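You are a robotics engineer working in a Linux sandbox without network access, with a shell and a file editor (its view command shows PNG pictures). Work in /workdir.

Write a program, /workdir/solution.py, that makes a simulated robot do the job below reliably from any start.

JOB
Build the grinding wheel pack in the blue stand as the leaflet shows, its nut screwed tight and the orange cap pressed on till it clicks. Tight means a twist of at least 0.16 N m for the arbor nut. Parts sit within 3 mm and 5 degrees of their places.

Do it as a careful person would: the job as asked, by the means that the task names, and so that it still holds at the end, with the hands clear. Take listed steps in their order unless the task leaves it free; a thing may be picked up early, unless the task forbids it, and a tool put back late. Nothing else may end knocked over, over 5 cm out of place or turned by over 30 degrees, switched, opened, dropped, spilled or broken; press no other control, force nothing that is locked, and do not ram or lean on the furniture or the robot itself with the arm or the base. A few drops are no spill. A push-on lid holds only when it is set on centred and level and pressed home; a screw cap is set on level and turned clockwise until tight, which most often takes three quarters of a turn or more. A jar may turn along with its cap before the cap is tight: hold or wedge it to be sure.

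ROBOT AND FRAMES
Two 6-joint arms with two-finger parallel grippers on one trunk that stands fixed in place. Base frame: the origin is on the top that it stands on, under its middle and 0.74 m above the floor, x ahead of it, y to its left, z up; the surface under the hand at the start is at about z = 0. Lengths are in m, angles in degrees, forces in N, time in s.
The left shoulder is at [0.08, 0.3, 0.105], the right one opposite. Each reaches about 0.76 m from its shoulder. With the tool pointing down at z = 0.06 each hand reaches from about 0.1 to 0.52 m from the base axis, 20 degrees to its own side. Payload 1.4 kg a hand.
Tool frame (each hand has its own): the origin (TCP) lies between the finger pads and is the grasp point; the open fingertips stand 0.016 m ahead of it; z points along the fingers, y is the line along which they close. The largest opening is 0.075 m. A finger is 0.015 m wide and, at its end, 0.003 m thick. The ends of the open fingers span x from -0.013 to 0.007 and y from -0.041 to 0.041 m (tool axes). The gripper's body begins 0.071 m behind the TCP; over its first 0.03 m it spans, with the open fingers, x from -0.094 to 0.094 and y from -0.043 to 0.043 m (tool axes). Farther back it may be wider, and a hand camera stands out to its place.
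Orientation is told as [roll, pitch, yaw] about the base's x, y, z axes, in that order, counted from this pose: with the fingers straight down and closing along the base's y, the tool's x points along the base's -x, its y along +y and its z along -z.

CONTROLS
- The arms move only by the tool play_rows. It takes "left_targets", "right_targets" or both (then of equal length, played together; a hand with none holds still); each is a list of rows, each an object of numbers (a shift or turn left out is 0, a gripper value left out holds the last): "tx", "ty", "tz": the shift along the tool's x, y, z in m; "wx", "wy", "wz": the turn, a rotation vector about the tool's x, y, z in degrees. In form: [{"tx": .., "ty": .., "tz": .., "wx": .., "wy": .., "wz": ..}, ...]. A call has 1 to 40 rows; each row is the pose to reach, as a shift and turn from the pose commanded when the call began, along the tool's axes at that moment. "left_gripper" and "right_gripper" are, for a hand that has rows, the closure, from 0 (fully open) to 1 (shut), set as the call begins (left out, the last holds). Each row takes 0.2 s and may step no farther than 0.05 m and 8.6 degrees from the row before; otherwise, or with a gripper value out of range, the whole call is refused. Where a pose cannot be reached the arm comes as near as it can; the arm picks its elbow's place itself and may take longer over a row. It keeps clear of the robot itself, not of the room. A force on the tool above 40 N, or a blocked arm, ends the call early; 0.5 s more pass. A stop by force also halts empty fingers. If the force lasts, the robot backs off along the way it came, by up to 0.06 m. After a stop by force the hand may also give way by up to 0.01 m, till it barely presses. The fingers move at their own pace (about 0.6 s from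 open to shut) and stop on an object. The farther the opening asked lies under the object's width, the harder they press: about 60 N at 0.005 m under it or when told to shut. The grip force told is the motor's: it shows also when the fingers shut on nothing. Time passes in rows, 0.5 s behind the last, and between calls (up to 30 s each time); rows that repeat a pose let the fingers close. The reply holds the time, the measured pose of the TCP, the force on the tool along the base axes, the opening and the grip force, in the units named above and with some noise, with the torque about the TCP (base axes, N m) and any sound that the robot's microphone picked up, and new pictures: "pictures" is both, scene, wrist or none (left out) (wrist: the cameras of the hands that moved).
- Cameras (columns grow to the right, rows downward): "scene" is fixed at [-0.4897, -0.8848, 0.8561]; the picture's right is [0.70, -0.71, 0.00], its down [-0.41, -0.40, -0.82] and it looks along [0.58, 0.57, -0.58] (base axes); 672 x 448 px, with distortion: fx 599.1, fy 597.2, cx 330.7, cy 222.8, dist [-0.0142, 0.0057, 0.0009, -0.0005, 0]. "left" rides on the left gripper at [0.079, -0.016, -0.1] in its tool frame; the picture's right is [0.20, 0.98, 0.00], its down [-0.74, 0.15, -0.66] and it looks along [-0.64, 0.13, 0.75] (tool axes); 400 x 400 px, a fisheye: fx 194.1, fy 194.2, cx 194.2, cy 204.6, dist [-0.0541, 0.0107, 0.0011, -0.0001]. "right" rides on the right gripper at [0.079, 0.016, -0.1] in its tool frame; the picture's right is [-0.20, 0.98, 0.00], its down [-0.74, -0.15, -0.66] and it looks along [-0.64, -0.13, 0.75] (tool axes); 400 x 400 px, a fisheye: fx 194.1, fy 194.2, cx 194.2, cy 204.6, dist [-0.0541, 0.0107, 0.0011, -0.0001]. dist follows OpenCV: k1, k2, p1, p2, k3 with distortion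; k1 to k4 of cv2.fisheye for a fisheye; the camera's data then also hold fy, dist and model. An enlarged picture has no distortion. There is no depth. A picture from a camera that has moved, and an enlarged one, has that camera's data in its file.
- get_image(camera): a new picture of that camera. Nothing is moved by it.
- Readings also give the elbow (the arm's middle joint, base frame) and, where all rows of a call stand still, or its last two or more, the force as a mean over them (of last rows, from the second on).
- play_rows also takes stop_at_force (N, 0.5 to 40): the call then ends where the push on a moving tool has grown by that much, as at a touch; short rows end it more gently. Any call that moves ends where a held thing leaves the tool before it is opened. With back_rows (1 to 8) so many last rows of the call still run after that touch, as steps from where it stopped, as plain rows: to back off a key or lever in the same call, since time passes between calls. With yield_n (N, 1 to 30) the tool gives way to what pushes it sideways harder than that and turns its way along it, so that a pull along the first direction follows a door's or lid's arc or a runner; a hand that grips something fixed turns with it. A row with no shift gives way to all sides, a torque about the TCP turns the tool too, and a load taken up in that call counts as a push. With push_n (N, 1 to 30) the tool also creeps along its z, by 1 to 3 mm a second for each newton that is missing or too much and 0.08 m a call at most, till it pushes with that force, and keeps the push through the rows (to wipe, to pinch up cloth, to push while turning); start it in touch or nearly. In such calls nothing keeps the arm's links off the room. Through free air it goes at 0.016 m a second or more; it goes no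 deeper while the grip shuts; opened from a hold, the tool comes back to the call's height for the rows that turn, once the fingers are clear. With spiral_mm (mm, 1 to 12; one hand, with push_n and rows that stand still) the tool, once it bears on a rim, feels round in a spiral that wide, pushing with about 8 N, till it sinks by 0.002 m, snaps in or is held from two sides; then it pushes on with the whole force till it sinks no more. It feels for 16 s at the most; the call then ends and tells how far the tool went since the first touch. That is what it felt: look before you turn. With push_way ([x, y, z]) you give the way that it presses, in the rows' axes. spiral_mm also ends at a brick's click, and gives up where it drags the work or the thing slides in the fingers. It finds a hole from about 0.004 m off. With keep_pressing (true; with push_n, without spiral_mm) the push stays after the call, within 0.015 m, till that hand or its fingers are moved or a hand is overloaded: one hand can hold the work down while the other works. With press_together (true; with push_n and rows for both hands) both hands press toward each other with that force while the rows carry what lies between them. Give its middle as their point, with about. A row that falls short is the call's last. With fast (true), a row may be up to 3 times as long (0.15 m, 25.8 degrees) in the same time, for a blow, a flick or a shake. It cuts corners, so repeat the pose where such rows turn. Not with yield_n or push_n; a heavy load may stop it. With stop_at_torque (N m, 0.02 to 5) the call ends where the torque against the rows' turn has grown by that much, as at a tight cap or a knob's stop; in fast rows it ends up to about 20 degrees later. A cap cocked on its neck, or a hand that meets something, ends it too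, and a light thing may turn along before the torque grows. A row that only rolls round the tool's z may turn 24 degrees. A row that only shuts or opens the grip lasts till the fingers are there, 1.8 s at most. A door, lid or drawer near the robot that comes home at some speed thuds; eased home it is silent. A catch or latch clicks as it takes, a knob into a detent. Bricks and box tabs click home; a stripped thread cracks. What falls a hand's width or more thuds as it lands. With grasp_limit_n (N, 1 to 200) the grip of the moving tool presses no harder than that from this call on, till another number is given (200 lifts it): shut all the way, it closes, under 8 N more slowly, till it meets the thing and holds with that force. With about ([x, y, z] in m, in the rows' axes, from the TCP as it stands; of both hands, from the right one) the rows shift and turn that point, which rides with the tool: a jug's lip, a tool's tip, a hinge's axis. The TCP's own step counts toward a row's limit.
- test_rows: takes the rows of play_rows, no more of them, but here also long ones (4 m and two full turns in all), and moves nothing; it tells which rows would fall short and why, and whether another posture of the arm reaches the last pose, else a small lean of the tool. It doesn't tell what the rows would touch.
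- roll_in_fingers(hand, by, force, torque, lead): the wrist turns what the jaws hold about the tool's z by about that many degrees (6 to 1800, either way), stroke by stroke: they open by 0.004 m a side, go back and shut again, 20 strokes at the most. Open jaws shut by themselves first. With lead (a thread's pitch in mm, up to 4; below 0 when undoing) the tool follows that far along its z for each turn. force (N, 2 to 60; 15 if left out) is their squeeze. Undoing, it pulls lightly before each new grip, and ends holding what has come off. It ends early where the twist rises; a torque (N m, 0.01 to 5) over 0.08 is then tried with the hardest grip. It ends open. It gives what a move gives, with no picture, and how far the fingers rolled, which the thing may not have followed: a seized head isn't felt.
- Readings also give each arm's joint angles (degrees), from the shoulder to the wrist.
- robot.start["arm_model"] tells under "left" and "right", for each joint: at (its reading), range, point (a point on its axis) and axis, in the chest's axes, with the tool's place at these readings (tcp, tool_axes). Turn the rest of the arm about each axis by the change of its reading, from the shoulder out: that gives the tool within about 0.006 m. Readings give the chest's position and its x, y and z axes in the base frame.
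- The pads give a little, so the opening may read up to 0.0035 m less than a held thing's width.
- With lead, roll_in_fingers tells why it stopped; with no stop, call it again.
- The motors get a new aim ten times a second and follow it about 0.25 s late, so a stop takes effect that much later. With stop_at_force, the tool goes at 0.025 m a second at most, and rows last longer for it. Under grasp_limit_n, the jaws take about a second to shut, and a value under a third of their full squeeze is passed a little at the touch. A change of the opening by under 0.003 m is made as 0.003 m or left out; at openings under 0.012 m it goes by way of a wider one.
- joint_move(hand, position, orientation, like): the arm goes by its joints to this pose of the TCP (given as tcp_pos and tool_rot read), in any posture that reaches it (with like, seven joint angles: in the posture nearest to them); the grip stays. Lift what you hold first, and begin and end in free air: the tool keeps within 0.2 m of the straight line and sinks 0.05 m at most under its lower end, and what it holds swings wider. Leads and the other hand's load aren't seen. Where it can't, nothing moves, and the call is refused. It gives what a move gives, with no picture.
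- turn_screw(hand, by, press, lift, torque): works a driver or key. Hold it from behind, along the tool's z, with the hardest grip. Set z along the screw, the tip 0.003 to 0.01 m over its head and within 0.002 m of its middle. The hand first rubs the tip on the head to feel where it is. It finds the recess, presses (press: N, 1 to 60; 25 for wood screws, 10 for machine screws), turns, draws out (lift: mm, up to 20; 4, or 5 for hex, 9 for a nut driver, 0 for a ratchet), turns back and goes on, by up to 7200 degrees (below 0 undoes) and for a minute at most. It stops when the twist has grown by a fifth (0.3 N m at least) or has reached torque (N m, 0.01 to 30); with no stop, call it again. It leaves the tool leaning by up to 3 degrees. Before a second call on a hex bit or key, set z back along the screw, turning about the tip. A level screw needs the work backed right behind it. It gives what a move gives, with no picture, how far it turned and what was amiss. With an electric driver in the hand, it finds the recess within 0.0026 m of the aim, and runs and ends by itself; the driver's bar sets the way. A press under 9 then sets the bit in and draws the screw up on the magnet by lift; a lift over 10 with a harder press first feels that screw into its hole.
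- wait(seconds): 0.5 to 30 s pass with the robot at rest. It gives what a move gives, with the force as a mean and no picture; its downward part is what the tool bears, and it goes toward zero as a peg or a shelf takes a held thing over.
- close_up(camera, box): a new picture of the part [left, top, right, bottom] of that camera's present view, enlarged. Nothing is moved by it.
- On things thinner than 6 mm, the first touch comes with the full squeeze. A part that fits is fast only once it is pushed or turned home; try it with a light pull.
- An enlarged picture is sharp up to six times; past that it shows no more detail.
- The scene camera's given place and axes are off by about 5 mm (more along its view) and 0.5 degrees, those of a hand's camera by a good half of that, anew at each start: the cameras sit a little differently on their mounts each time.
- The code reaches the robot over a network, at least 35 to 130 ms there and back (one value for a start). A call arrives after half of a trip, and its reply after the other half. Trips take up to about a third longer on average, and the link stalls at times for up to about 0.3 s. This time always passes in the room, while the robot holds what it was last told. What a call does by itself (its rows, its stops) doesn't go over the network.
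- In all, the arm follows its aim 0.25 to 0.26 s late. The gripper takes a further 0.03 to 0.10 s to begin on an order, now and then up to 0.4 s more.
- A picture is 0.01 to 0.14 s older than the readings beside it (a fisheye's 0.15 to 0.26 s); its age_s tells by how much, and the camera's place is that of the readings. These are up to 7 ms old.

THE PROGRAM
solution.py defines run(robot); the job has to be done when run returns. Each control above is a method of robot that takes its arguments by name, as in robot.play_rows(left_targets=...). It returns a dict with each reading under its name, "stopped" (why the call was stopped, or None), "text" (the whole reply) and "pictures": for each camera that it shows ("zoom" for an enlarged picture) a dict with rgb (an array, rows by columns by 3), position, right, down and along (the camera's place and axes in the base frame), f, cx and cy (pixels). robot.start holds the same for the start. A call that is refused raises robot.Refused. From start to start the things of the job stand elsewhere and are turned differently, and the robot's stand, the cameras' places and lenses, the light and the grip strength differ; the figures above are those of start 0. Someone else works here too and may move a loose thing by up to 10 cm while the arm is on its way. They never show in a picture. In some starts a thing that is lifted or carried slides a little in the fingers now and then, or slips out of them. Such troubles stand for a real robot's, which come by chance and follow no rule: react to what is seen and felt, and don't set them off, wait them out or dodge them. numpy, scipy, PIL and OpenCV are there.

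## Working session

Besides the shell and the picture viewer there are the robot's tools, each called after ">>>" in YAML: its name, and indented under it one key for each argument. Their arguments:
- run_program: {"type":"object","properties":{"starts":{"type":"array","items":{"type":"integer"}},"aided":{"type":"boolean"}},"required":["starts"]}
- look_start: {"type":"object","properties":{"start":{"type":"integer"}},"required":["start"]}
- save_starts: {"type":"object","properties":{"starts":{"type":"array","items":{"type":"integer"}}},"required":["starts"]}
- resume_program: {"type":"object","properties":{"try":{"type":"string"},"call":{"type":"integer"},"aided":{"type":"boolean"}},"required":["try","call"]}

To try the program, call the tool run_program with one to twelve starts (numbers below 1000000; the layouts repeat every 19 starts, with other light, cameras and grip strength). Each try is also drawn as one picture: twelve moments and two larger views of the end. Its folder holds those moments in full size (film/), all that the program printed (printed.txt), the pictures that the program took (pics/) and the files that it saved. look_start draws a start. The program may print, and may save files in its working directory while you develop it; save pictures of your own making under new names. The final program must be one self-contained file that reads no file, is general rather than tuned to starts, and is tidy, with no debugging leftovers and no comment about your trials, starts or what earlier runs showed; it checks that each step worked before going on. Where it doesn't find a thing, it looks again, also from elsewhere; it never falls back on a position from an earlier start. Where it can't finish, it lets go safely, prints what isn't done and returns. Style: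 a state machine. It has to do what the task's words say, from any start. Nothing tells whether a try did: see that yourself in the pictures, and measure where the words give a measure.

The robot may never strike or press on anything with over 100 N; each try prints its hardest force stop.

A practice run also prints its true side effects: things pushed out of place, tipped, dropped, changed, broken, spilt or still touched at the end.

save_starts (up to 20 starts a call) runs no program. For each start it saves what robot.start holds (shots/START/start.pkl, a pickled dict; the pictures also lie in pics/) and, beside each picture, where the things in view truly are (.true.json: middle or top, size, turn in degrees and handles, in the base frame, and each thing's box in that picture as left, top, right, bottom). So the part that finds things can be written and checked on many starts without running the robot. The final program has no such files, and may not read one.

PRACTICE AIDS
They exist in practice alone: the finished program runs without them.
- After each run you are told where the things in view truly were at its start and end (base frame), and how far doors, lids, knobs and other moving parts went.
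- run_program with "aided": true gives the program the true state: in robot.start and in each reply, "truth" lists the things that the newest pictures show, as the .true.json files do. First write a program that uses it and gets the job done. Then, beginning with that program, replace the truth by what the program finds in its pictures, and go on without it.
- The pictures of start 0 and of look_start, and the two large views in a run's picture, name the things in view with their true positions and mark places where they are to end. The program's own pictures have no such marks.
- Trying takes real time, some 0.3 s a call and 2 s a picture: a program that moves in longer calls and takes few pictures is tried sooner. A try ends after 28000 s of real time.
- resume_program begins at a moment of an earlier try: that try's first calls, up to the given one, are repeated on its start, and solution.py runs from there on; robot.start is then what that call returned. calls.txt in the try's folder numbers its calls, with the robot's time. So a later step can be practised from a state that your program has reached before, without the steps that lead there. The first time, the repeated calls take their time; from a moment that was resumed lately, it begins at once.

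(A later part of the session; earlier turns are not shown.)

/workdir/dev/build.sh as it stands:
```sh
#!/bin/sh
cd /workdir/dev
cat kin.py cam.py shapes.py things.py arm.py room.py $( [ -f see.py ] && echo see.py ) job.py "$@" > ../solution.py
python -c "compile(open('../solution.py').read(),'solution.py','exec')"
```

```bash
cd /workdir/dev; cat see.py things.py debug.py
```

```text
# ---------------------------------------------------------------- searching the table

CELL = 0.004
TABLE = np.stack(np.meshgrid(np.arange(-0.1, 0.8, CELL), np.arange(-0.85, 0.85, CELL), 0.0, indexing='ij'), -1)[:, :, 0]
FISHEYE_FIELD = np.radians(62)
SIGHT = 1.65  # how far off things are looked for, in heights of the camera


def hue_gap(hue, other):
    return np.abs((hue - other + 180) % 360 - 180)


def round_probes(inner, outer, height):
    """Pairs of points just inside and just outside a level circle."""
    rim = compass(10)
    return np.stack([rim * inner, rim * outer], 1) + UP * height


def square_probes(half_x, half_y, spare):
    """Pairs of points just inside and just outside a level rectangle."""
    places = list(itertools.product((-1, 1), np.linspace(-0.85, 0.85, 6)))
    pairs = [[(side * (half_x + out), share * half_y, 0) for out in (-spare, spare)] for side, share in places]
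    pairs += [[(share * half_x, side * (half_y + out), 0) for out in (-spare, spare)] for side, share in places]
    return np.array(pairs)


class Chart:
    """A hand camera's whole picture, laid out over the table."""

    def __init__(self, view):
        self.view, self.layers = view, {}
        self.hue, self.saturation, self.value = cv2.split(cv2.cvtColor(view.tone, cv2.COLOR_RGB2HSV))
        grid = np.stack(np.meshgrid(np.arange(2, view.size[0], 4), np.arange(2, view.size[1], 4)), -1)
        rays = view.rays(grid.reshape(-1, 2))
        hidden = rays[:, 2] < np.cos(FISHEYE_FIELD)
        for cover, where in view.covers:
            hidden |= nearest_solid(cover, where, rays) >= 0
        self.hidden = cv2.resize(hidden.reshape(grid.shape[:2]).astype(np.float32), tuple(view.size)) > 0

    def coloured(self, hue):
        return self.saturation * np.exp(-(hue_gap(self.hue, hue) / 18) ** 2) * np.minimum(self.value / 30, 1)

    def dark(self):
        return -np.log(self.value + 10) - self.saturation / 2

    def pale(self):
        return np.log(self.value * (1 - self.saturation) + 10)

    def paper(self):
        return cv2.morphologyEx(self.pale(), cv2.MORPH_CLOSE, np.ones((9, 9)))

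    def layer(self, likeness, height):
        """The likeness as it shows at this height over every place on the table; nan where that is hidden."""
        height = round(height, 2)
        if height not in self.layers:
            seen = apply(inverse(self.view.frame), TABLE + UP * height)
            self.layers[height] = self.view.pixels(seen).astype(np.float32)
        likeness = np.where(self.hidden, np.nan, likeness).astype(np.float32)
        return cv2.remap(likeness, self.layers[height], None, cv2.INTER_LINEAR, borderValue=np.nan)

    def scores(self, likeness, probes):
        """For every place on the table: how much the likeness falls from the inner probes to the outer ones."""
        def probe(point):
            return np.roll(self.layer(likeness, point[2]), -np.round(point[:2] / CELL).astype(int), (0, 1))

        falls = np.nan_to_num([probe(inner) - probe(outer) for inner, outer in probes])
        return (falls / (np.abs(falls) + 0.2)).mean(0)

    def spots_like(self, part):
        """The likeliest (score, pose) pairs for a round patch of the part's colour and size."""
        likeness = self.dark() if part.hue is None else self.coloured(part.hue)
        scores = self.scores(likeness, round_probes(0.8 * part.radius, part.radius + 0.012, 0.02))
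        scores[np.linalg.norm(TABLE - self.view.frame[:3, 3], axis=2) > SIGHT * self.view.frame[2, 3]] = -1
        least = 0.6 if part is NUT else 0.35
        return [(score, raised(spot, 0.004)) for score, spot in peaks([scores], [0.0], 0.03, 2) if score > least]

    def shows(self, spot):
        seen = apply(inverse(self.view.frame), spot[:3, 3])
        return np.linalg.norm(seen) < min(1.4 * seen[2], SIGHT * self.view.frame[2, 3])

    def arbor_spots(self, boards):
        """The place on the boards where an upright arbor shows best, with its score."""
        into_view = inverse(self.view.frame)
        spots = filter(self.shows, [pose(position=peg) for board in boards for peg in apply(board, PEGS)])
        scored = [(slide_over(self.view, ARBOR.solids, into_view @ spot, 0.01)[0], spot) for spot in spots]
        return sorted(scored, key=lambda pair: -pair[0])[:1]

    def fallen_arbor_spots(self, lost_at, stand):
        """Poses round where the arbor was lost that show against the table, not the fence; the nearer score higher."""
        eye, spots = self.view.frame[:3, 3], []
        for cell, (slope, within) in itertools.product(TABLE[::20, ::20].reshape(-1, 3), ((0.0, 0.12), (1.7, 0.25))):
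            spot, tip = pose(position=cell), cell + UP * ARBOR.height * (slope == 0)
            backdrop = eye + (tip - eye) * eye[2] / (eye[2] - tip[2])
            against_table = abs(backdrop[1] - stand[1, 3]) < TABLE_HALF_WIDTH - 0.03
            if apart(spot, lost_at) < within and self.shows(spot) and against_table:
                spots.append((-apart(spot, lost_at), ARBOR.turned(spot, rot([slope, 0, 0]))))
        return spots


def peaks(scores, yaws, spacing, count):
    """The best (score, pose) pairs that lie apart, from one score table for each yaw."""
    best, turn, found = np.max(scores, 0), np.argmax(scores, 0), []
    for _ in range(count):
        cell = np.unravel_index(best.argmax(), best.shape)
        found.append((float(best[cell]), pose(rot(UP * yaws[turn[cell]]), TABLE[cell])))
        best[np.linalg.norm(TABLE - TABLE[cell], axis=2) < spacing] = -1
    return found


def outlines(charts, likeness, probes, yaws, spacing, count):
    """Where the charts together show an outline best."""
    yaws = np.radians(yaws)
    scores = [sum(chart.scores(likeness(chart), probes @ rot(UP * yaw).T) for chart in charts) for yaw in yaws]
    return [placed for _, placed in peaks(scores, yaws, spacing, count)]


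def stand_spots(chart):
    probes = square_probes(0.07, 0.07, 0.014) + UP * 0.01
    return outlines([chart], lambda chart: chart.coloured(STAND_HUE), probes, range(-40, 50, 10), 0.2, 2)


def joint_fit(charts, solids, guess):
    """A thing's pose on the table, from the chart that tells most about it, and how well it matches in all of them."""
    doubt = spread([0.008, 0.008, 0.001], [0.003, 0.003, 0.1])
    fits = [locate(chart.view, solids, guess, doubt, (4, 3, 2, 1)) for chart in charts]
    weights = np.array([np.linalg.det(fit.information[:2, :2]) ** 0.5 for fit in fits])
    matches = np.array([fit.match for fit in fits])
    return on_table(fits[np.argmax(weights * matches ** 6)].placed), np.average(matches, weights=weights)


def find_boards(charts):
    probes = square_probes(0.0875, 0.13, 0.016) + UP * BOARD_TOP
    guesses = outlines(charts, Chart.pale, probes, range(-90, 90, 15), 0.2, 2)
    fits = [joint_fit(charts, BOARD, guess) for guess in guesses]
    return [placed for placed, match in fits if match > 0.4]


def find_leaflets(charts):
    probes = (square_probes(0.148, 0.21, 0.02) + [0.148, 0, 0]) @ rot([0, -np.arctan(2), 0]).T
    guesses = outlines(charts, Chart.paper, probes, range(-24, 25, 6), 0.05, 3)
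    placed, match = max((joint_fit(charts, LEAFLET, guess) for guess in guesses), key=lambda fit: fit[1])
    return [placed] if match > 0.4 else []


def find_duster(charts):
    """Blocks over the broad patches that all charts show in the duster's colour."""
    seen = np.fmin.reduce([chart.layer(chart.coloured(DUSTER_HUE), 0.02) for chart in charts])
    patch = cv2.morphologyEx((seen > 0.25).astype(np.uint8), cv2.MORPH_OPEN, np.ones((11, 11)))
    strips = [TABLE[row:row + 6][patch[row:row + 6] > 0] for row in range(0, len(TABLE), 6)]
    return [cuboid(np.eye(4), cells.min(0), cells.max(0) + UP * 0.06) for cells in strips if len(cells)]


def colour_share(view, part, placed):
    """How much of what should be the part's coloured surface has its colour."""
    grid = np.stack(np.meshgrid(*(np.linspace(0, side - 1, 50) for side in view.size)), -1)
    rays = view.rays(grid.reshape(-1, 2))
    far = depths(part.solids, inverse(view.frame) @ placed, rays)
    shows = far[0] < np.min([*far[1:], *(depths(*cover, rays).min(0) for cover in view.covers)], 0)
    hue, saturation, value = cv2.cvtColor(view.sample(grid), cv2.COLOR_RGB2HSV).reshape(-1, 3)[shows].T
    if part.hue is not None:
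        suits = np.exp(-(hue_gap(hue, part.hue) / 18) ** 2) * (saturation > 0.42)
    else:
        suits = (saturation * value < 16) & (value < 90) if part is NUT else saturation < 0.35
    return float(suits.sum() / (len(suits) + 1))


def alike(part, other):
    return part is other or None not in (part.hue, other.hue) and hue_gap(part.hue, other.hue) < 20


def fallen_poses(part, spot):
    """The ways that a part may have come to rest at the spot after a fall."""
    slopes = [max(0.3, tilt(spot))] if part is ARBOR else np.arange(1, 5 if part.is_reversible else 9) * np.pi / 8
    poses = [placed for slope in slopes for placed in part.tipped(part.righted(spot), slope)]
    return [raised(placed, 0.006 - part.lowest(placed)) for placed in (spot, *poses)]


def identify(arm, parts, spot, least, fallen):
    """The one of these parts that a closer look shows near the spot, and its pose; None if it shows none.

    Only the part `fallen` is also looked for on its side or upside down.
    """
    poses = fallen_poses(fallen, spot) if fallen in parts else [spot]
    view = arm.zoom(np.concatenate([apply(placed, parts[0].outline(0.03)) for placed in poses]))
    doubt = spread([0.012, 0.012, 0.006], 0.01 if ARBOR in parts else 0.3)
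    fits = [(part, locate_part(view, part, poses[0], doubt)) for part in parts]
    if fallen in parts:
        doubt = spread([0.016, 0.016, 0.01], 0.1)
        fits.append((fallen, locate(view, fallen.solids, poses[0], doubt, others=poses[1:])))
    found = None
    for part, (placed, _, match) in fits:
        score = match * colour_share(view, part, placed) - 0.06 * (tilt(placed) > 0.4 * part.tipping)
        if score > least and abs(part.lowest(placed) - 0.01) < 0.025:
            least, found = score, (part, unspun(placed))
    return found


# ---------------------------------------------------------------- the things of the job

TOPPLED = 1.0  # the tilt from which a part counts as lying on its side


def ring(inner, outer, low, high):
    return [(inner, low), (outer, low), (outer, high), (inner, high)]


class Part:
    """A piece of the pack. Its origin is the middle of its underside; measures are given in mm.

    `seat` is its height in the finished pack, `pinch` how high up its side the fingertips hold it, and `lean` how
    far (degrees) the hand best leans for it. A part whose two faces differ has a `waist`, where it is held when
    it has toppled.
    """

    def __init__(self, name, radius, height, seat, pinch, hue, *sections, weight=0.3, lean=30, waist=None):
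        self.name, self.hue, self.sections, self.weight, self.lean = name, hue, sections, weight, lean
        self.radius, self.height, self.seat, self.pinch = np.array([radius, height, seat, pinch]) / 1000
        self.is_reversible, self.waist = waist is None, (waist or height / 2) / 1000
        self.tipping = np.arctan2(2 * radius, height)
        self.solids = self.lifted(0.0)

    def lifted(self, lift):
        return [Turned(*section, lift=lift) for section in self.sections]

    def outline(self, spare):
        rim = compass(8) * (self.radius + spare)
        return np.concatenate([rim - UP * spare / 2, rim + UP * (self.height + spare / 2)])

    def lowest(self, placed):
        """The height of the part's lowest point."""
        rise = [-np.sin(tilt(placed)), placed[2, 2]]
        return placed[2, 3] + min(0.0, *((solid.corner @ rise).min() for solid in self.solids))

    def turned(self, placed, rotation):
        middle = pose(position=UP * self.height / 2)
        return placed @ middle @ pose(rotation) @ inverse(middle)

    def righted(self, placed):
        return self.turned(placed, placed[:3, :3].T)

    def tipped(self, placed, slope):
        """The pose tipped by this slope to all sides; to more of them, the farther the part's top swings out."""
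        ways = compass(4 + int((11 + 140 * self.height) * np.sin(slope)))
        return [self.turned(placed, rot(slope * way)) for way in ways]


# Tints: the way, in RGB, that a thing's colour stands out from what lies round it.
RED, BLUE, YELLOW, GOLD = (2, -1, -1), (-1, -1, 2), (1, 1, -2), (1, 0.3, -1.3)
GREEN, PURPLE, ORANGE, SLATE, DARK = (-1.5, 2, -0.5), (1, -2, 1), (1, 0, -1), (0, -1, 1), (-1, -1, -1)
WHITE = (1, 1, 1)
ARBOR = Part('arbor', 20, 156, 25, 95, None,
             ([(0, 0), (13, 0), (14.8, 2), (14.8, 20), (20, 20), (20, 39.7), (9.9, 39.7), (9.9, 130.5),
               (7.9, 133), (7.9, 154), (6, 156), (0, 156)],), weight=4.7, waist=70)
NUT = Part('arbor nut', 20, 12, 159, 3, None, (ring(8.3, 19.8, 0.5, 11.7), DARK), lean=24)
CAP = Part('orange cap', 13, 15, 173.5, 4, 26,
           ([(0, 0), (12.9, 0), (12.9, 13.2), (11.1, 15), (0, 15)], ORANGE), lean=10)
PACK = [
    ARBOR,
    Part('first red spacer', 16, 10, 65, 2, 2, (ring(10.1, 16.1, 0.5, 9.5), RED), lean=38),
    Part('gold flat wheel', 29, 10, 75, 2, 41,
         (ring(20.1, 29, 0.3, 9.7), GOLD), (ring(10.3, 20.1, 0.3, 9.7),), lean=36),
    Part('blue spacer', 16, 15, 85, 4, 228, (ring(10.1, 16.1, 0.5, 14.5), BLUE)),
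    Part('green bevel wheel', 28, 12, 100, 1, 130,
         ([(20.1, 0), (28, 0), (28, 5.8), (22.5, 12), (20.1, 12)], GREEN), (ring(10.4, 20.1, 0, 12),), waist=3),
    Part('second red spacer', 16, 10, 112, 2, 2, (ring(10.1, 16.1, 0.5, 9.5), RED)),
    Part('purple cup wheel', 29, 17, 122, 7, 282,
         ([(22.4, 6), (24.8, 6), (29, 14.1), (29, 17), (22.2, 17)], PURPLE), (ring(10.5, 22.4, 0, 6),), waist=14.5),
    Part('yellow spacer', 16, 22, 128, 13, 53, (ring(10.1, 16.1, 0.5, 21.5), YELLOW)),
    Part('brass washer', 19, 8, 150, 1.5, 40, (ring(10.4, 18.8, 0.3, 7.7), GOLD)),
    NUT,
    CAP,
]
STAND = [Hull(box_corners([-67, -67, 6.5], [67, 67, 17]), SLATE, 3),
         Turned([(0, 20), (30, 20), (30, 44.8), (15.1, 44.8), (15.1, 24), (0, 24)], SLATE)]
PACK_COVER = [Turned(ring(0, 36, 45, 190))]
STAND_CORNERS = box_corners([-0.085, -0.085, 0], [0.085, 0.085, 0.03])
SOCKET_TOP, SHAFT_TOP, ARBOR_TIP, SHAFT_RADIUS, BOARD_TOP = 0.045, 0.155, 0.181, 0.01, 0.008
BOARD = [Hull(box_corners([-86.5, -129, 1], [86.5, 129, 7]), WHITE, 1)]
LEAFLET = [Hull([(x + z / 2, y, z) for x, y, z in box_corners([0, -210, 0], [3, 210, 265])], WHITE)]
TABLE_HALF_WIDTH = 0.6
STAND_HUE, DUSTER_HUE = 216, 46
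PEGS = np.array([[x, y, 0.008] for x in (-0.043, 0.043) for y in (-0.085, 0.0, 0.085)])
FINGER = (np.array([(7, 0, 16), (7, 2.7, 16), (7, 7.7, -12), (7, 0, -12), (-4, 0, 16), (-15, 0, 4), (-26.3, 0, -12)]),
          np.array([(7, 7.7, -12), (7, 0, -12), (-26.3, 0, -12), (7, 26, -55), (7, 0, -55), (-56, 0, -55)]))
PALM = [Hull(box_corners([-100, -55, -200], [8, 55, -60]))]


def fingers(gap, rounding=0.0):
    return [Hull((piece + [0, 500 * gap, 0]) * [1, side, 1], DARK, rounding) for side in (1, -1) for piece in FINGER]


# ===== DEBUG LAYER =====
import pickle, time, traceback, functools as _ft
np.set_printoptions(precision=1, suppress=True, linewidth=200)
_U=np.array([1e3]*3+[57.3]*3); _LOG=open('log.txt','w'); _IMS=[]; _FITS=[]; _G={'n':0,'truth':{},'t':0}
def _p(*a): print('[%d %.0fs]'%(_G['n'],_G['t']),*a,file=_LOG,flush=True)
class _Robot:
    def __init__(s,r): s.r=r; s.start=r.start; s.Refused=r.Refused; s._see(r.start)
    def _see(s,o):
        if o.get('truth'):
            names={t['name'] for t in o['truth']}
            for n in names:
                new=[t for t in o['truth'] if t['name']==n]
                _G['truth'][n]=new+[t for t in _G['truth'].get(n,[]) if all(t['centre']!=u['centre'] for u in new)][:(2 if n=='red spacer' else 1)-len(new)]
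    def __getattr__(s,name):
        def call(**k):
            o=getattr(s.r,name)(**k); _G['n']+=1; _G['t']=o.get('time_s',_G['t']); s._see(o)
            extra=[l for l in o['text'].split('\n') if l and not l.startswith(('left_','right_','chest','time_s','truth')) and 'joints allow' not in l and 'icture' not in l and 'every row is' not in l]
            if extra and name not in ('close_up','get_image'): _p('   TEXT',name,extra)
            if name=='wait': _p('   WAIT')
            if 'leant' in o['text']: print(_G['n'],extra[0][:60])
            return o
        return call
def _draw(view,solids,placed,label):
    img=(255*(view.rgb/255)**.7).astype('uint8')
    try:
        _,at,n,_,o=contour(view,solids,placed,7)
        for a,oo in zip(at,o): cv2.circle(img,tuple(int(v*16) for v in a),12,(255,0,255) if oo else (0,255,255),-1,cv2.LINE_AA,4)
    except Exception: pass
    img=cv2.resize(img,(400,400)); cv2.putText(img,label,(4,18),0,.55,(0,0,0),3); cv2.putText(img,label,(4,18),0,.55,(255,255,0),1)
    return img
_TN={'arbor':'grinding arbor','orange cap':'thread cap','first red spacer':'red spacer','second red spacer':'red spacer'}
_locate=locate
def locate(view,solids,guess,doubt,*a,**k):
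    f=_locate(view,solids,guess,doubt,*a,**k)
    part=[p for p in PACK if p.solids is solids]; name=part[0].name if part else 'stand' if solids[0] is STAND[0] else 'other'
    s=''
    if part and _G['truth'].get(_TN.get(name,name)):
        c=apply(f.placed,UP*part[0].height/2); t=min(_G['truth'][_TN.get(name,name)],key=lambda t:np.linalg.norm(t['centre']-c))
        s='| vs truth %s tilt %s'%((c-t['centre'])*1000,t['tilt'])
    _p('  fit#%d'%len(_IMS),name,'m %.2f'%f.match,'at',f.placed[:3,3]*1000,'tilt %.1f'%np.degrees(np.arccos(np.clip(f.placed[2,2],-1,1))),'moved',difference(f.placed,guess)*_U,s)
    _IMS.append(cv2.imencode('.jpg',_draw(view,solids,inverse(view.frame)@f.placed,'%d %s %.2f'%(len(_IMS),name,f.match))[...,::-1],[1,88])[1])
    _FITS.append(dict(name=name,n=getattr(view,'_n',0),frame=view.frame,guess=guess,doubt=doubt,fit=tuple(f),a=a))
    return f
_vi=View.__init__
def _vinit(s,p): _vi(s,p); s._n=_G['n']
View.__init__=_vinit
_follow=Arm.follow
def _fol(s,path,gap=None,**k):
    _follow(s,path,gap,**k); r=s.reply
    _p('    move',s.side[0],len(path),'miss',difference(s.tool,fk(s.side,path[-1]))*_U,'lead',np.degrees(s.lead),'F',np.array(r.get(s.side+'_mean force',r[s.side+'_ft_force'])),'T',r[s.side+'_wrist_torque'],'z %.1f'%(s.tool[2,3]*1000))
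Arm.follow=_fol
_grip=Arm.grip
def _gr(s,*a,**k): _grip(s,*a,**k); _p('    grip',a,'gap %.1f'%(s.gap*1000),s.reply[s.side+'_gripper_force'])
Arm.grip=_gr
import io, zlib, base64
_STATES={}
_CLS={c.__name__:c for c in list(globals().values()) if isinstance(c,type) and c.__module__==Job.__module__}
class _Pk(pickle.Pickler):
    def persistent_id(s,o):
        if isinstance(o,Part): return ('part',PACK.index(o))
        if isinstance(o,_Robot): return ('robot',0)
        if isinstance(o,type) and _CLS.get(o.__name__) is o: return ('cls',o.__name__)
        if isinstance(o,np.ndarray) and o.size>50000: return ('none',0)
def _dump(job):
    b=io.BytesIO(); _Pk(b).dump(job); return base64.b64encode(zlib.compress(b.getvalue())).decode()
def _undump(txt,robot):
    u=pickle.Unpickler(io.BytesIO(zlib.decompress(base64.b64decode(txt))))
    class U(pickle.Unpickler):
        def persistent_load(s,p): return {'part':lambda:PACK[p[1]],'robot':lambda:robot,'cls':lambda:_CLS[p[1]],'none':lambda:None}[p[0]]()
    return U(io.BytesIO(zlib.decompress(base64.b64decode(txt)))).load()
def _wrap(name):
    f=getattr(Job,name)
    def g(s,*a,**k):
        _STATES[_G['n']]=(name,_dump(s))
        _G['job']=s; _p('==',name,s.part.name if len(s.mounted)<len(PACK) else '')
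        try: return f(s,*a,**k)
        except Setback as e: _p('!! SETBACK',e); print('setback',_G['n'],name,s.part.name if len(s.mounted)<len(PACK) else '',':',str(e)[-75:][:50] if 'stopped' in str(e) else e); raise
    setattr(Job,name,g)
for _s in State:
    if hasattr(Job,_s.name.lower()): _wrap(_s.name.lower())
_pg=Bench.grasps
def _plan(s,*a,**k):
    for g in _pg(s,*a,**k):
        _p('  grasp',g.arm.side,'turn %.0f lean %.0f lift %s'%(np.degrees(g.heading-g.arm.bearing(a[1][:3,3])),np.degrees(g.lean),g.lift),g.roll); yield g
Bench.grasps=_plan
_run=run
def run(robot):
    t=time.process_time()
    try: _run(_Robot(robot))
    except Setback: pass
    except Exception: print(traceback.format_exc()[-700:])
    finally:
        pickle.dump(_STATES,open('states.pkl','wb')); pickle.dump((_IMS,_FITS),open('fits.pkl','wb')); print('calls',_G['n'],'cpu %.0f'%(time.process_time()-t))
_note=Bench.note
def _nt(s,part,placed): _p('  note',part.name,placed[:3,3]*1000); return _note(s,part,placed)
Bench.note=_nt
def _tr(*names):
    T=_G['truth']; return ' | '.join('%s %s y%s t%s'%(n[-5:],T[n][0]['centre'],T[n][0]['yaw'],T[n][0]['tilt']) for n in names if n in T)
_twist=Bench.twist
def _tw(s,b,push=0.,**k):
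    a=s.turn; t=_twist(s,b,push,**k); T=_G['truth']
    if a>b: _p('  twist push %s Tz %.2f z %.1f'%(push,t,s.load_height*1000),_tr('arbor nut','grinding arbor'),'rel %s'%((T['arbor nut'][0]['yaw']-T['grinding arbor'][0]['yaw'])%360) if 'arbor nut' in T else '')
    return t
Bench.twist=_tw
_cs=colour_share
def colour_share(v,part,pl):
    c=_cs(v,part,pl); _p('    colour',part.name,'%.2f'%c); return c
```

```bash
cd /workdir/dev; sed -n 262,420p job.py; grep -n "def locate_part" -A28 arm.py; grep -n "def locate(" -A30 arm.py shapes.py
```

```text
    # ------------------------------------------------------------ choosing how to take up and lay down

    def can_mount(self, space, part, hold, spare):
        """Whether a hand that holds the part like this can bring it over the stand, with this much to spare."""
        lean, leeway = np.degrees(lean_of(hold)), 1000 * spare
        above = raised(self.entry(part), 0.006 + spare)
        turns = (-0.6, 0.6) if part is NUT else (0.0,)
        return (5 + leeway < lean < (35 if part in (NUT, CAP) else 47) - leeway
                and all(space.room_at(carrying(space.side, hold, above, turn)) > 0 for turn in turns))

    def leans(self, arm, part):
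        """The leans of the hand (degrees) with which this arm can mount the part."""
        space = self.space(arm, grip_width(part), alone=True)
        return [lean for lean in range(10, 43, 2)
                if self.can_mount(space, part, inverse(grasp_pose(part, 0.0, np.radians(lean))), 0.004)]

    def rated_grasps(self, part, placed, arm):
        """The (cost, grasp) pairs of this arm, whatever may be in their way."""
        mounting, axis = self.leans(arm, part), placed[:3, 2] @ footing(part, placed)[:3, :3]
        for turn in range(-120, 121, 10):
            heading = arm.bearing(placed[:3, 3]) + np.radians(turn)
            ahead, across, upward = axis @ rot(UP * heading)
            if abs(across) > 0.12:
                continue
            base = 0.25 * abs(turn) + 40 * np.linalg.norm(placed[:3, 3] - BASES[arm.side])
            base += 50 * sum(other.arm is arm and abs(other.heading - heading) < 0.4 for other in self.tried)
            for lean, (lift, roll) in itertools.product({*range(-54, 43, 6), *mounting[:1]}, pinches(part)):
                held = 2 * round((lean + np.degrees(np.arctan2(ahead, upward))) / 2)
                held = (held + 180) % 360 - 180
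                awkward = abs(held - part.lean) + 60 * (held not in mounting) + 4 * max(0, abs(held) - 54)
                grasp = Grasp(arm, part, heading, np.radians(lean), lift, roll)
                yield base + awkward + 5000 * lift + 250 * abs(roll), grasp

    def grasps(self, part, placed, arms):
        """The ways to take the part that touch nothing else, the best first. Little room adds to a grasp's cost."""
        axes, tall = footing(part, placed)[:3, :3], [block for block in self.blocks(part) if top(block) > 0.09]
        spaces = {arm: self.space(arm, open_gap(part), part, alone=True) for arm in arms}
        among_tall = {arm: Space(arm.side, tall, spaces[arm].hand) for arm in arms}
        rated = [pair for arm in arms for pair in self.rated_grasps(part, placed, arm)]
        options = [(cost, number, False, grasp) for number, (cost, grasp) in enumerate(rated)]
        heapq.heapify(options)
        while options:
            cost, number, is_free, grasp = heapq.heappop(options)
            if is_free:
                yield grasp
                continue
            space, tool = spaces[grasp.arm], grasp.tool(placed)
            room = space.room_at(tool)
            if room <= -0.006 or space.room_at(grasp.approach(placed)) <= 0.003:
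                continue
            aside = min(space.room_at(pose(position=0.004 * axes @ way) @ tool) for way in compass(4))
            off_tall = min(among_tall[grasp.arm].room_at(grasp.tool(placed, up)) for up in (0.0, 0.01, 0.02, 0.03))
            if off_tall > 0.002:
                cost += min(80, 15000 * max(0.0, 0.0005 - aside)) + 30000 * max(0.0, -0.001 - room)
                cost += np.interp(off_tall, [0.002, 0.01, 0.025], [160, 30, 0])
                heapq.heappush(options, (cost, number, True, grasp))

    def come_to(self, part, placed, arms):
        """Bring a hand over the part for the best grasp that it can get to. A setback on the way counts against it."""
        barred = []
        for grasp in itertools.islice(self.grasps(part, self.resting(part, placed), arms), 400):
            if any(grasp.is_like(other) for other in barred):
                continue
            barred.append(grasp)
            arm = self.use(grasp.arm)
            if abs(arm.gap - open_gap(part)) > 0.004:
                arm.grip(open_gap(part))
            with contextlib.suppress(NoWay):
                path = self.space(arm).route(arm.q, reach(arm.side, grasp.approach(placed)))
                if arm.can_follow(path + straight(arm.side, grasp.approach(placed), grasp.tool(placed), 0.02)):
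                    self.tried.append(grasp)
                    arm.follow(path)
                    return self.tried.pop()
        raise NoWay(f'no hand can get at the {part.name}')

    def settings(self, part):
        """Poses to let the held part go in: level, else tipped so little that it rights itself, else on its side."""
        yield np.eye(4)
        lean = lean_of(self.arm.hold)
        for most, fall in ((0.65, 0.0), (0.85, 0.012), (1.2, 0.045)):
            slant = lean - np.clip(lean, -most, most)
            if 0 < abs(slant) < part.tipping - 0.1:
                yield pose(rot([0, slant, 0]), UP * (part.radius * abs(np.sin(slant)) + fall))
        yield pose(rot([0, np.copysign(np.pi / 2, lean), 0]), UP * part.radius)

    def free_spots(self, part, space):
        """Places on the table and between the boards' pegs with room for the part."""
        spots = [pose(position=(x, self.stand[1, 3] + y, 0))
                 for x in np.arange(0.1, 0.46, 0.02) for y in np.arange(-0.46, 0.47, 0.02)]
        spots += [pose(position=apply(board, [0, y, BOARD_TOP])) for board in self.boards for y in (-0.0425, 0.0425)]
        rim = np.column_stack([compass(12) * (part.radius + 0.02) + UP * 0.003, np.full(12, 0.002)])
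        balls = np.concatenate([rim, rim * [0.4, 0.4, 1, 1]])
        return [spot for spot in spots if space.distances(move_balls(spot, balls)).min() > 0]

    def plan_rest(self, part):
        """A pose, and a turn of the hand, to lay the part down in so that an arm can take it up for mounting."""
        giver, giving = self.arm, self.space(self.arm, open_gap(part))
        spots, now, options = self.free_spots(part, giving), giver.load[:3, 3], []
        for taker in self.arms:
            taking = self.space(taker, open_gap(part), alone=True)
            for lean, spot in itertools.product(self.leans(taker, part)[::3], spots):
                span = np.linalg.norm(spot[:3, 3] - BASES[taker.side])
                cost = abs(lean - part.lean) + 200 * abs(span - 0.32) + 30 * np.linalg.norm(spot[:3, 3] - now)
                tool = spot @ grasp_pose(part, taker.bearing(spot[:3, 3]), np.radians(lean))
                options.append((cost, taking, spot, tool))
        options.sort(key=lambda option: option[0])
        for target in self.settings(part):
            turns = sorted(np.radians([0, 30, -30, 60, -60, 100, -100]), key=lambda turn: target[0, 2] * np.cos(turn))
            for _, taking, spot, tool in options:
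                if taking.room_at(raised(tool, 0.01)) <= 0.006:
                    continue
                for turn in turns:
                    placed = spot @ pose(rot(UP * (giver.bearing(spot[:3, 3]) + turn))) @ target
                    if all(giving.room_at(giver.carrying(raised(placed, up), turn)) > 0.008 for up in (0.015, 0.025)):
                        return unspun(placed), turn
        raise Setback(f'there is no place to lay the {part.name} down')

    # ------------------------------------------------------------ gripping, and moving along and about the arbor

    def take(self, part):
        self.handled = part
        self.arm.grip(0.0)
        if not self.holds(part):
            raise Setback(f'the fingers missed the {part.name}')

    def holds(self, part):
        return -0.005 < self.arm.gap - grip_width(part) < 0.002

    def let_go(self):
        """Open the fingers; slowly at first for the arbor, which is tall and easily tipped."""
        arm = self.arm
        part, arm.part = arm.part, None
        if part is ARBOR:
            arm.grip(0.0, 8)
            arm.grip(grip_width(part) + 0.003, 8)
        arm.grip(open_gap(part))

    def on_axis(self, height, turn=0.0):
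        """The tool's pose that puts the held part on the stand's axis at this height."""
        return self.arm.carrying(self.axis @ pose(position=UP * height), turn)

    @property
    def load_height(self):
        return (inverse(self.axis) @ self.arm.load)[2, 3]

    def hover(self, height, turn=0.0):
        """Bring the held part onto the axis at this height, and see that it is there."""
        arm = self.arm
        aim = rot(UP * (arm.bearing(self.stand[:3, 3]) + turn))[:, :2] @ AIMS[self.catches]
        arm.hold = inverse(arm.tool) @ pose(position=-aim) @ arm.load
        for _ in range(4):
            arm.settle(self.on_axis(height, turn), 0.001, 0.003)
            self.look_at_stand()
            if apart(arm.load, self.axis @ pose(position=UP * height)) < 0.0014:
                break

    def lower(self, height, at_least, turn=0.0):
        """Move the held part down the axis, a little at a time so that it never presses hard where it catches."""
        for stage in [*np.arange(self.load_height - 0.018, height + 0.004, -0.018), height]:
254:def locate_part(view, part, guess, doubt):
255-    """Fit a part, trying tipped and level poses as well where its tilt is in doubt."""
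256-    others = part.tipped(guess, 0.38) if doubt[3, 3] > 0.04 else []
257-    if 0.1 < tilt(guess) < TOPPLED:
258-        others.append(part.righted(guess))
259-    return locate(view, part.solids, guess, doubt, others=others)
260-
261-
262-class Calibration:
263-    """Finds the arms' errors and the stand's place from what the hand cameras see of the stand and the fingers."""
264-
265-    def __init__(self, arms):
266-        self.arms, self.stand, self.sightings = arms, None, []
267-
268-    def _note(self, arm, view, fit, floor, of_stand):
269-        axes = np.kron(np.eye(2), view.frame[:3, :3])
270-        doubt = np.linalg.inv(axes.T @ fit.information @ axes + np.eye(6)) * 9 + floor
271-        self.sightings.append((arm, arm.reading, arm.command, inverse(view.frame) @ fit.placed,
272-                               np.linalg.inv(np.linalg.cholesky(doubt)), of_stand))
273-        self._solve()
274-
275-    def see_fingers(self, arm):
276-        view = arm.zoom(apply(arm.tool, box_corners([-0.004, -0.046, 0.0], [0.012, 0.046, 0.022])))
277-        view.covers = []
278-        fit = locate(view, fingers(arm.gap), arm.tool, spread(0.004, 0.002))
279-        if fit.match > 0.5:
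280-            self._note(arm, view, fit, spread(0.0002, 0.02), False)
281-        return fit.match > 0.5
282-
arm.py:241:def locate(view, solids, guess, doubt, widths=(10, 6, 3, 1.5, 1), others=()):
arm.py-242-    """Fit solids whose pose in the room is about `guess` or one of the `others`; `doubt` is its covariance there."""
arm.py-243-    axes, into_view = np.kron(np.eye(2), view.frame[:3, :3]), inverse(view.frame)
arm.py-244-    priors = [into_view @ placed for placed in (guess, *others)]
arm.py-245-    scores, starts = zip(*(slide_over(view, solids, prior, 3 * np.sqrt(doubt[0, 0])) for prior in priors))
arm.py-246-    likeliest = sorted(range(1, len(priors)), key=lambda k: -scores[k])[:2 + len(others) // 10]
arm.py-247-    attempts = [(priors[k], widths, starts[k]) for k in (0, *likeliest)]
arm.py-248-    attempts += [(priors[0], widths[-3:], start) for start in (starts[0], priors[0])]
arm.py-249-    fits = [fit_edges(view, solids, axes.T @ doubt @ axes, *attempt) for attempt in attempts]
arm.py-250-    best = max(fits, key=lambda fit: fit.match)
arm.py-251-    return Fit(view.frame @ best.placed, axes @ best.information @ axes.T, best.match)
arm.py-252-
arm.py-253-
arm.py-254-def locate_part(view, part, guess, doubt):
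arm.py-255-    """Fit a part, trying tipped and level poses as well where its tilt is in doubt."""
arm.py-256-    others = part.tipped(guess, 0.38) if doubt[3, 3] > 0.04 else []
arm.py-257-    if 0.1 < tilt(guess) < TOPPLED:
arm.py-258-        others.append(part.righted(guess))
arm.py-259-    return locate(view, part.solids, guess, doubt, others=others)
arm.py-260-
arm.py-261-
arm.py-262-class Calibration:
arm.py-263-    """Finds the arms' errors and the stand's place from what the hand cameras see of the stand and the fingers."""
arm.py-264-
arm.py-265-    def __init__(self, arms):
arm.py-266-        self.arms, self.stand, self.sightings = arms, None, []
arm.py-267-
arm.py-268-    def _note(self, arm, view, fit, floor, of_stand):
arm.py-269-        axes = np.kron(np.eye(2), view.frame[:3, :3])
arm.py-270-        doubt = np.linalg.inv(axes.T @ fit.information @ axes + np.eye(6)) * 9 + floor
arm.py-271-        self.sightings.append((arm, arm.reading, arm.command, inverse(view.frame) @ fit.placed,
```

```bash
cd /workdir/dev; ./build.sh debug.py; ls ../runs | tail -15; cat ../runs/054_start123/printed.txt; cat ../runs/054_start116/printed.txt
```

```text
053_start108
053_start109
053_start110
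053_start111
054_start113
054_start114
054_start115
054_start116
054_start117
054_start118
054_start119
054_start120
054_start121
054_start122
054_start123
Setback with the arbor nut: stopped in row 6 (left hand): the held thing left the tool; the commanded pose is now the measured one
Setback with the arbor nut: the arbor nut is not where it was expected
Setback with the arbor nut: the arbor nut is not where it was expected
Setback with the arbor nut: the arbor nut is not where it was expected
Setback with the arbor nut: the arbor nut is not where it was expected
Setback with the arbor nut: the arbor nut is not where it was expected
Setback with the arbor nut: the arbor nut is not where it was expected
Setback with the arbor nut: the arbor nut is not where it was expected
Setback with the arbor nut: the arbor nut is not where it was expected
Setback with the arbor nut: the arbor nut is not where it was expected
Setback with the arbor nut: the arbor nut is not where it was expected
Setback with the arbor nut: the arbor nut is not where it was expected
Not done (the arbor nut is not where it was expected): arbor nut, orange cap
Setback with the arbor: something holds the hand back
Setback with the arbor: the arbor is not on the stand
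Setback with the arbor: stopped in row 7 (left hand): the held thing left the tool; the commanded pose is now the measured one
The nut was turned with a twist of 0.33 N m.
The wheel pack is built, and its cap has clicked.
```

>>> run_program:
  starts: [123,116]
  aided: true

```text
start 123: the program ran to its end; ended at 1059 s after 558 calls; force stops 0; side effects: none; picture: runs/055_start123/film.png
truly, at the start (base frame, m): arbor stand middle [0.282, -0.077, 0.023], turned -93.0 degrees; grinding arbor middle [0.366, -0.384, 0.087], turned -85.0 degrees; red spacer middle [0.237, -0.308, 0.013], turned 51.0 degrees; gold flat wheel middle [0.377, 0.117, 0.013], turned -180.0 degrees; blue spacer middle [0.337, -0.251, 0.016], turned -146.0 degrees; green bevel wheel middle [0.379, 0.245, 0.014], turned -95.0 degrees; red spacer middle [0.236, -0.381, 0.013], turned 136.0 degrees; purple cup wheel middle [0.283, 0.303, 0.015], turned 177.0 degrees; yellow spacer middle [0.154, -0.5, 0.011], turned -125.0 degrees; brass washer middle [0.396, -0.034, 0.004], turned -89.0 degrees; arbor nut middle [0.263, 0.031, 0.012], turned -92.0 degrees; thread cap middle [0.403, -0.202, 0.013], turned 46.0 degrees; spacer board middle [0.316, -0.303, 0.015], turned -85.0 degrees; wheel board middle [0.33, 0.164, 0.007], turned -95.0 degrees; duster middle [0.286, 0.442, 0.023], its own corners [[0.331, 0.48, 0.001], [0.387, 0.384, 0.002], [0.283, 0.456, 0.058], [0.262, 0.545, 0.001]], 23% lying open; leaflet middle [0.572, -0.095, 0.133], turned -91.0 degrees
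truly, at the end (base frame, m): arbor stand middle [0.282, -0.077, 0.023], turned -93.0 degrees; grinding arbor middle [0.282, -0.077, 0.103], turned 138.0 degrees; gold flat wheel middle [0.282, -0.077, 0.08], turned -28.0 degrees; green bevel wheel middle [0.282, -0.077, 0.106], turned 30.0 degrees; purple cup wheel middle [0.283, -0.077, 0.131], turned -147.0 degrees; yellow spacer middle [0.282, -0.077, 0.139], turned 171.0 degrees; brass washer middle [0.282, -0.077, 0.154], turned 85.0 degrees; arbor nut middle [0.282, -0.077, 0.165], turned 133.0 degrees; thread cap middle [0.282, -0.077, 0.181], turned 76.0 degrees; duster middle [0.286, 0.442, 0.023], its own corners [[0.331, 0.48, 0.001], [0.387, 0.384, 0.002], [0.283, 0.456, 0.058], [0.262, 0.545, 0.001]], 23% lying open; spacer board middle [0.314, -0.306, 0.015], turned -86.0 degrees; wheel board middle [0.329, 0.163, 0.007], turned -95.0 degrees
The nut was turned with a twist of 0.26 N m.
The wheel pack is built, and its cap has clicked.
calls 558 cpu 75

start 116: the program ran to its end; ended at 1011 s after 546 calls; force stops 0; side effects: none; picture: runs/055_start116/film.png
truly, at the start (base frame, m): arbor stand middle [0.315, 0.148, 0.023], turned -87.0 degrees; grinding arbor middle [0.363, -0.195, 0.087], turned -90.0 degrees; red spacer middle [0.334, -0.054, 0.013], turned -11.0 degrees; gold flat wheel middle [0.322, 0.278, 0.013], turned 12.0 degrees; blue spacer middle [0.258, -0.284, 0.008], turned 41.0 degrees; green bevel wheel middle [0.363, 0.455, 0.014], turned -90.0 degrees; red spacer middle [0.176, -0.047, 0.005], turned -46.0 degrees; purple cup wheel middle [0.096, 0.475, 0.009], turned 66.0 degrees; yellow spacer middle [0.47, -0.243, 0.011], turned 22.0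 degrees; brass washer middle [0.169, 0.247, 0.004], turned -109.0 degrees; arbor nut middle [0.471, 0.53, 0.006], turned 165.0 degrees; thread cap middle [0.279, -0.195, 0.016], turned 103.0 degrees; wheel board middle [0.32, 0.37, 0.007], turned -90.0 degrees; leaflet middle [0.557, 0.134, 0.133], turned -94.0 degrees; spacer board middle [0.32, -0.11, 0.015], turned -90.0 degrees; duster middle [0.286, 0.642, 0.023], its own corners [[0.331, 0.68, 0.001], [0.387, 0.584, 0.002], [0.283, 0.656, 0.058], [0.262, 0.745, 0.001]], 23% lying open
truly, at the end (base frame, m): arbor stand middle [0.315, 0.148, 0.023], turned -87.0 degrees; grinding arbor middle [0.315, 0.147, 0.103], turned 90.0 degrees; red spacer middle [0.315, 0.147, 0.117], turned 164.0 degrees; gold flat wheel middle [0.315, 0.147, 0.08], turned 147.0 degrees; blue spacer middle [0.315, 0.147, 0.093], turned -88.0 degrees; green bevel wheel middle [0.315, 0.147, 0.106], turned 2.0 degrees; red spacer middle [0.315, 0.147, 0.07], turned 158.0 degrees; purple cup wheel middle [0.315, 0.147, 0.131], turned 74.0 degrees; yellow spacer middle [0.315, 0.147, 0.139], turned -137.0 degrees; brass washer middle [0.315, 0.147, 0.154], turned -36.0 degrees; arbor nut middle [0.315, 0.147, 0.165], turned -62.0 degrees; thread cap middle [0.315, 0.147, 0.181], turned 158.0 degrees; wheel board middle [0.32, 0.37, 0.007], turned -90.0 degrees; duster middle [0.286, 0.642, 0.023], its own corners [[0.331, 0.68, 0.001], [0.387, 0.584, 0.002], [0.283, 0.656, 0.058], [0.262, 0.745, 0.001]], 23% lying open; spacer board middle [0.32, -0.11, 0.015], turned -90.0 degrees
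The nut was turned with a twist of 0.30 N m.
The wheel pack is built, and its cap has clicked.
calls 546 cpu 69
```

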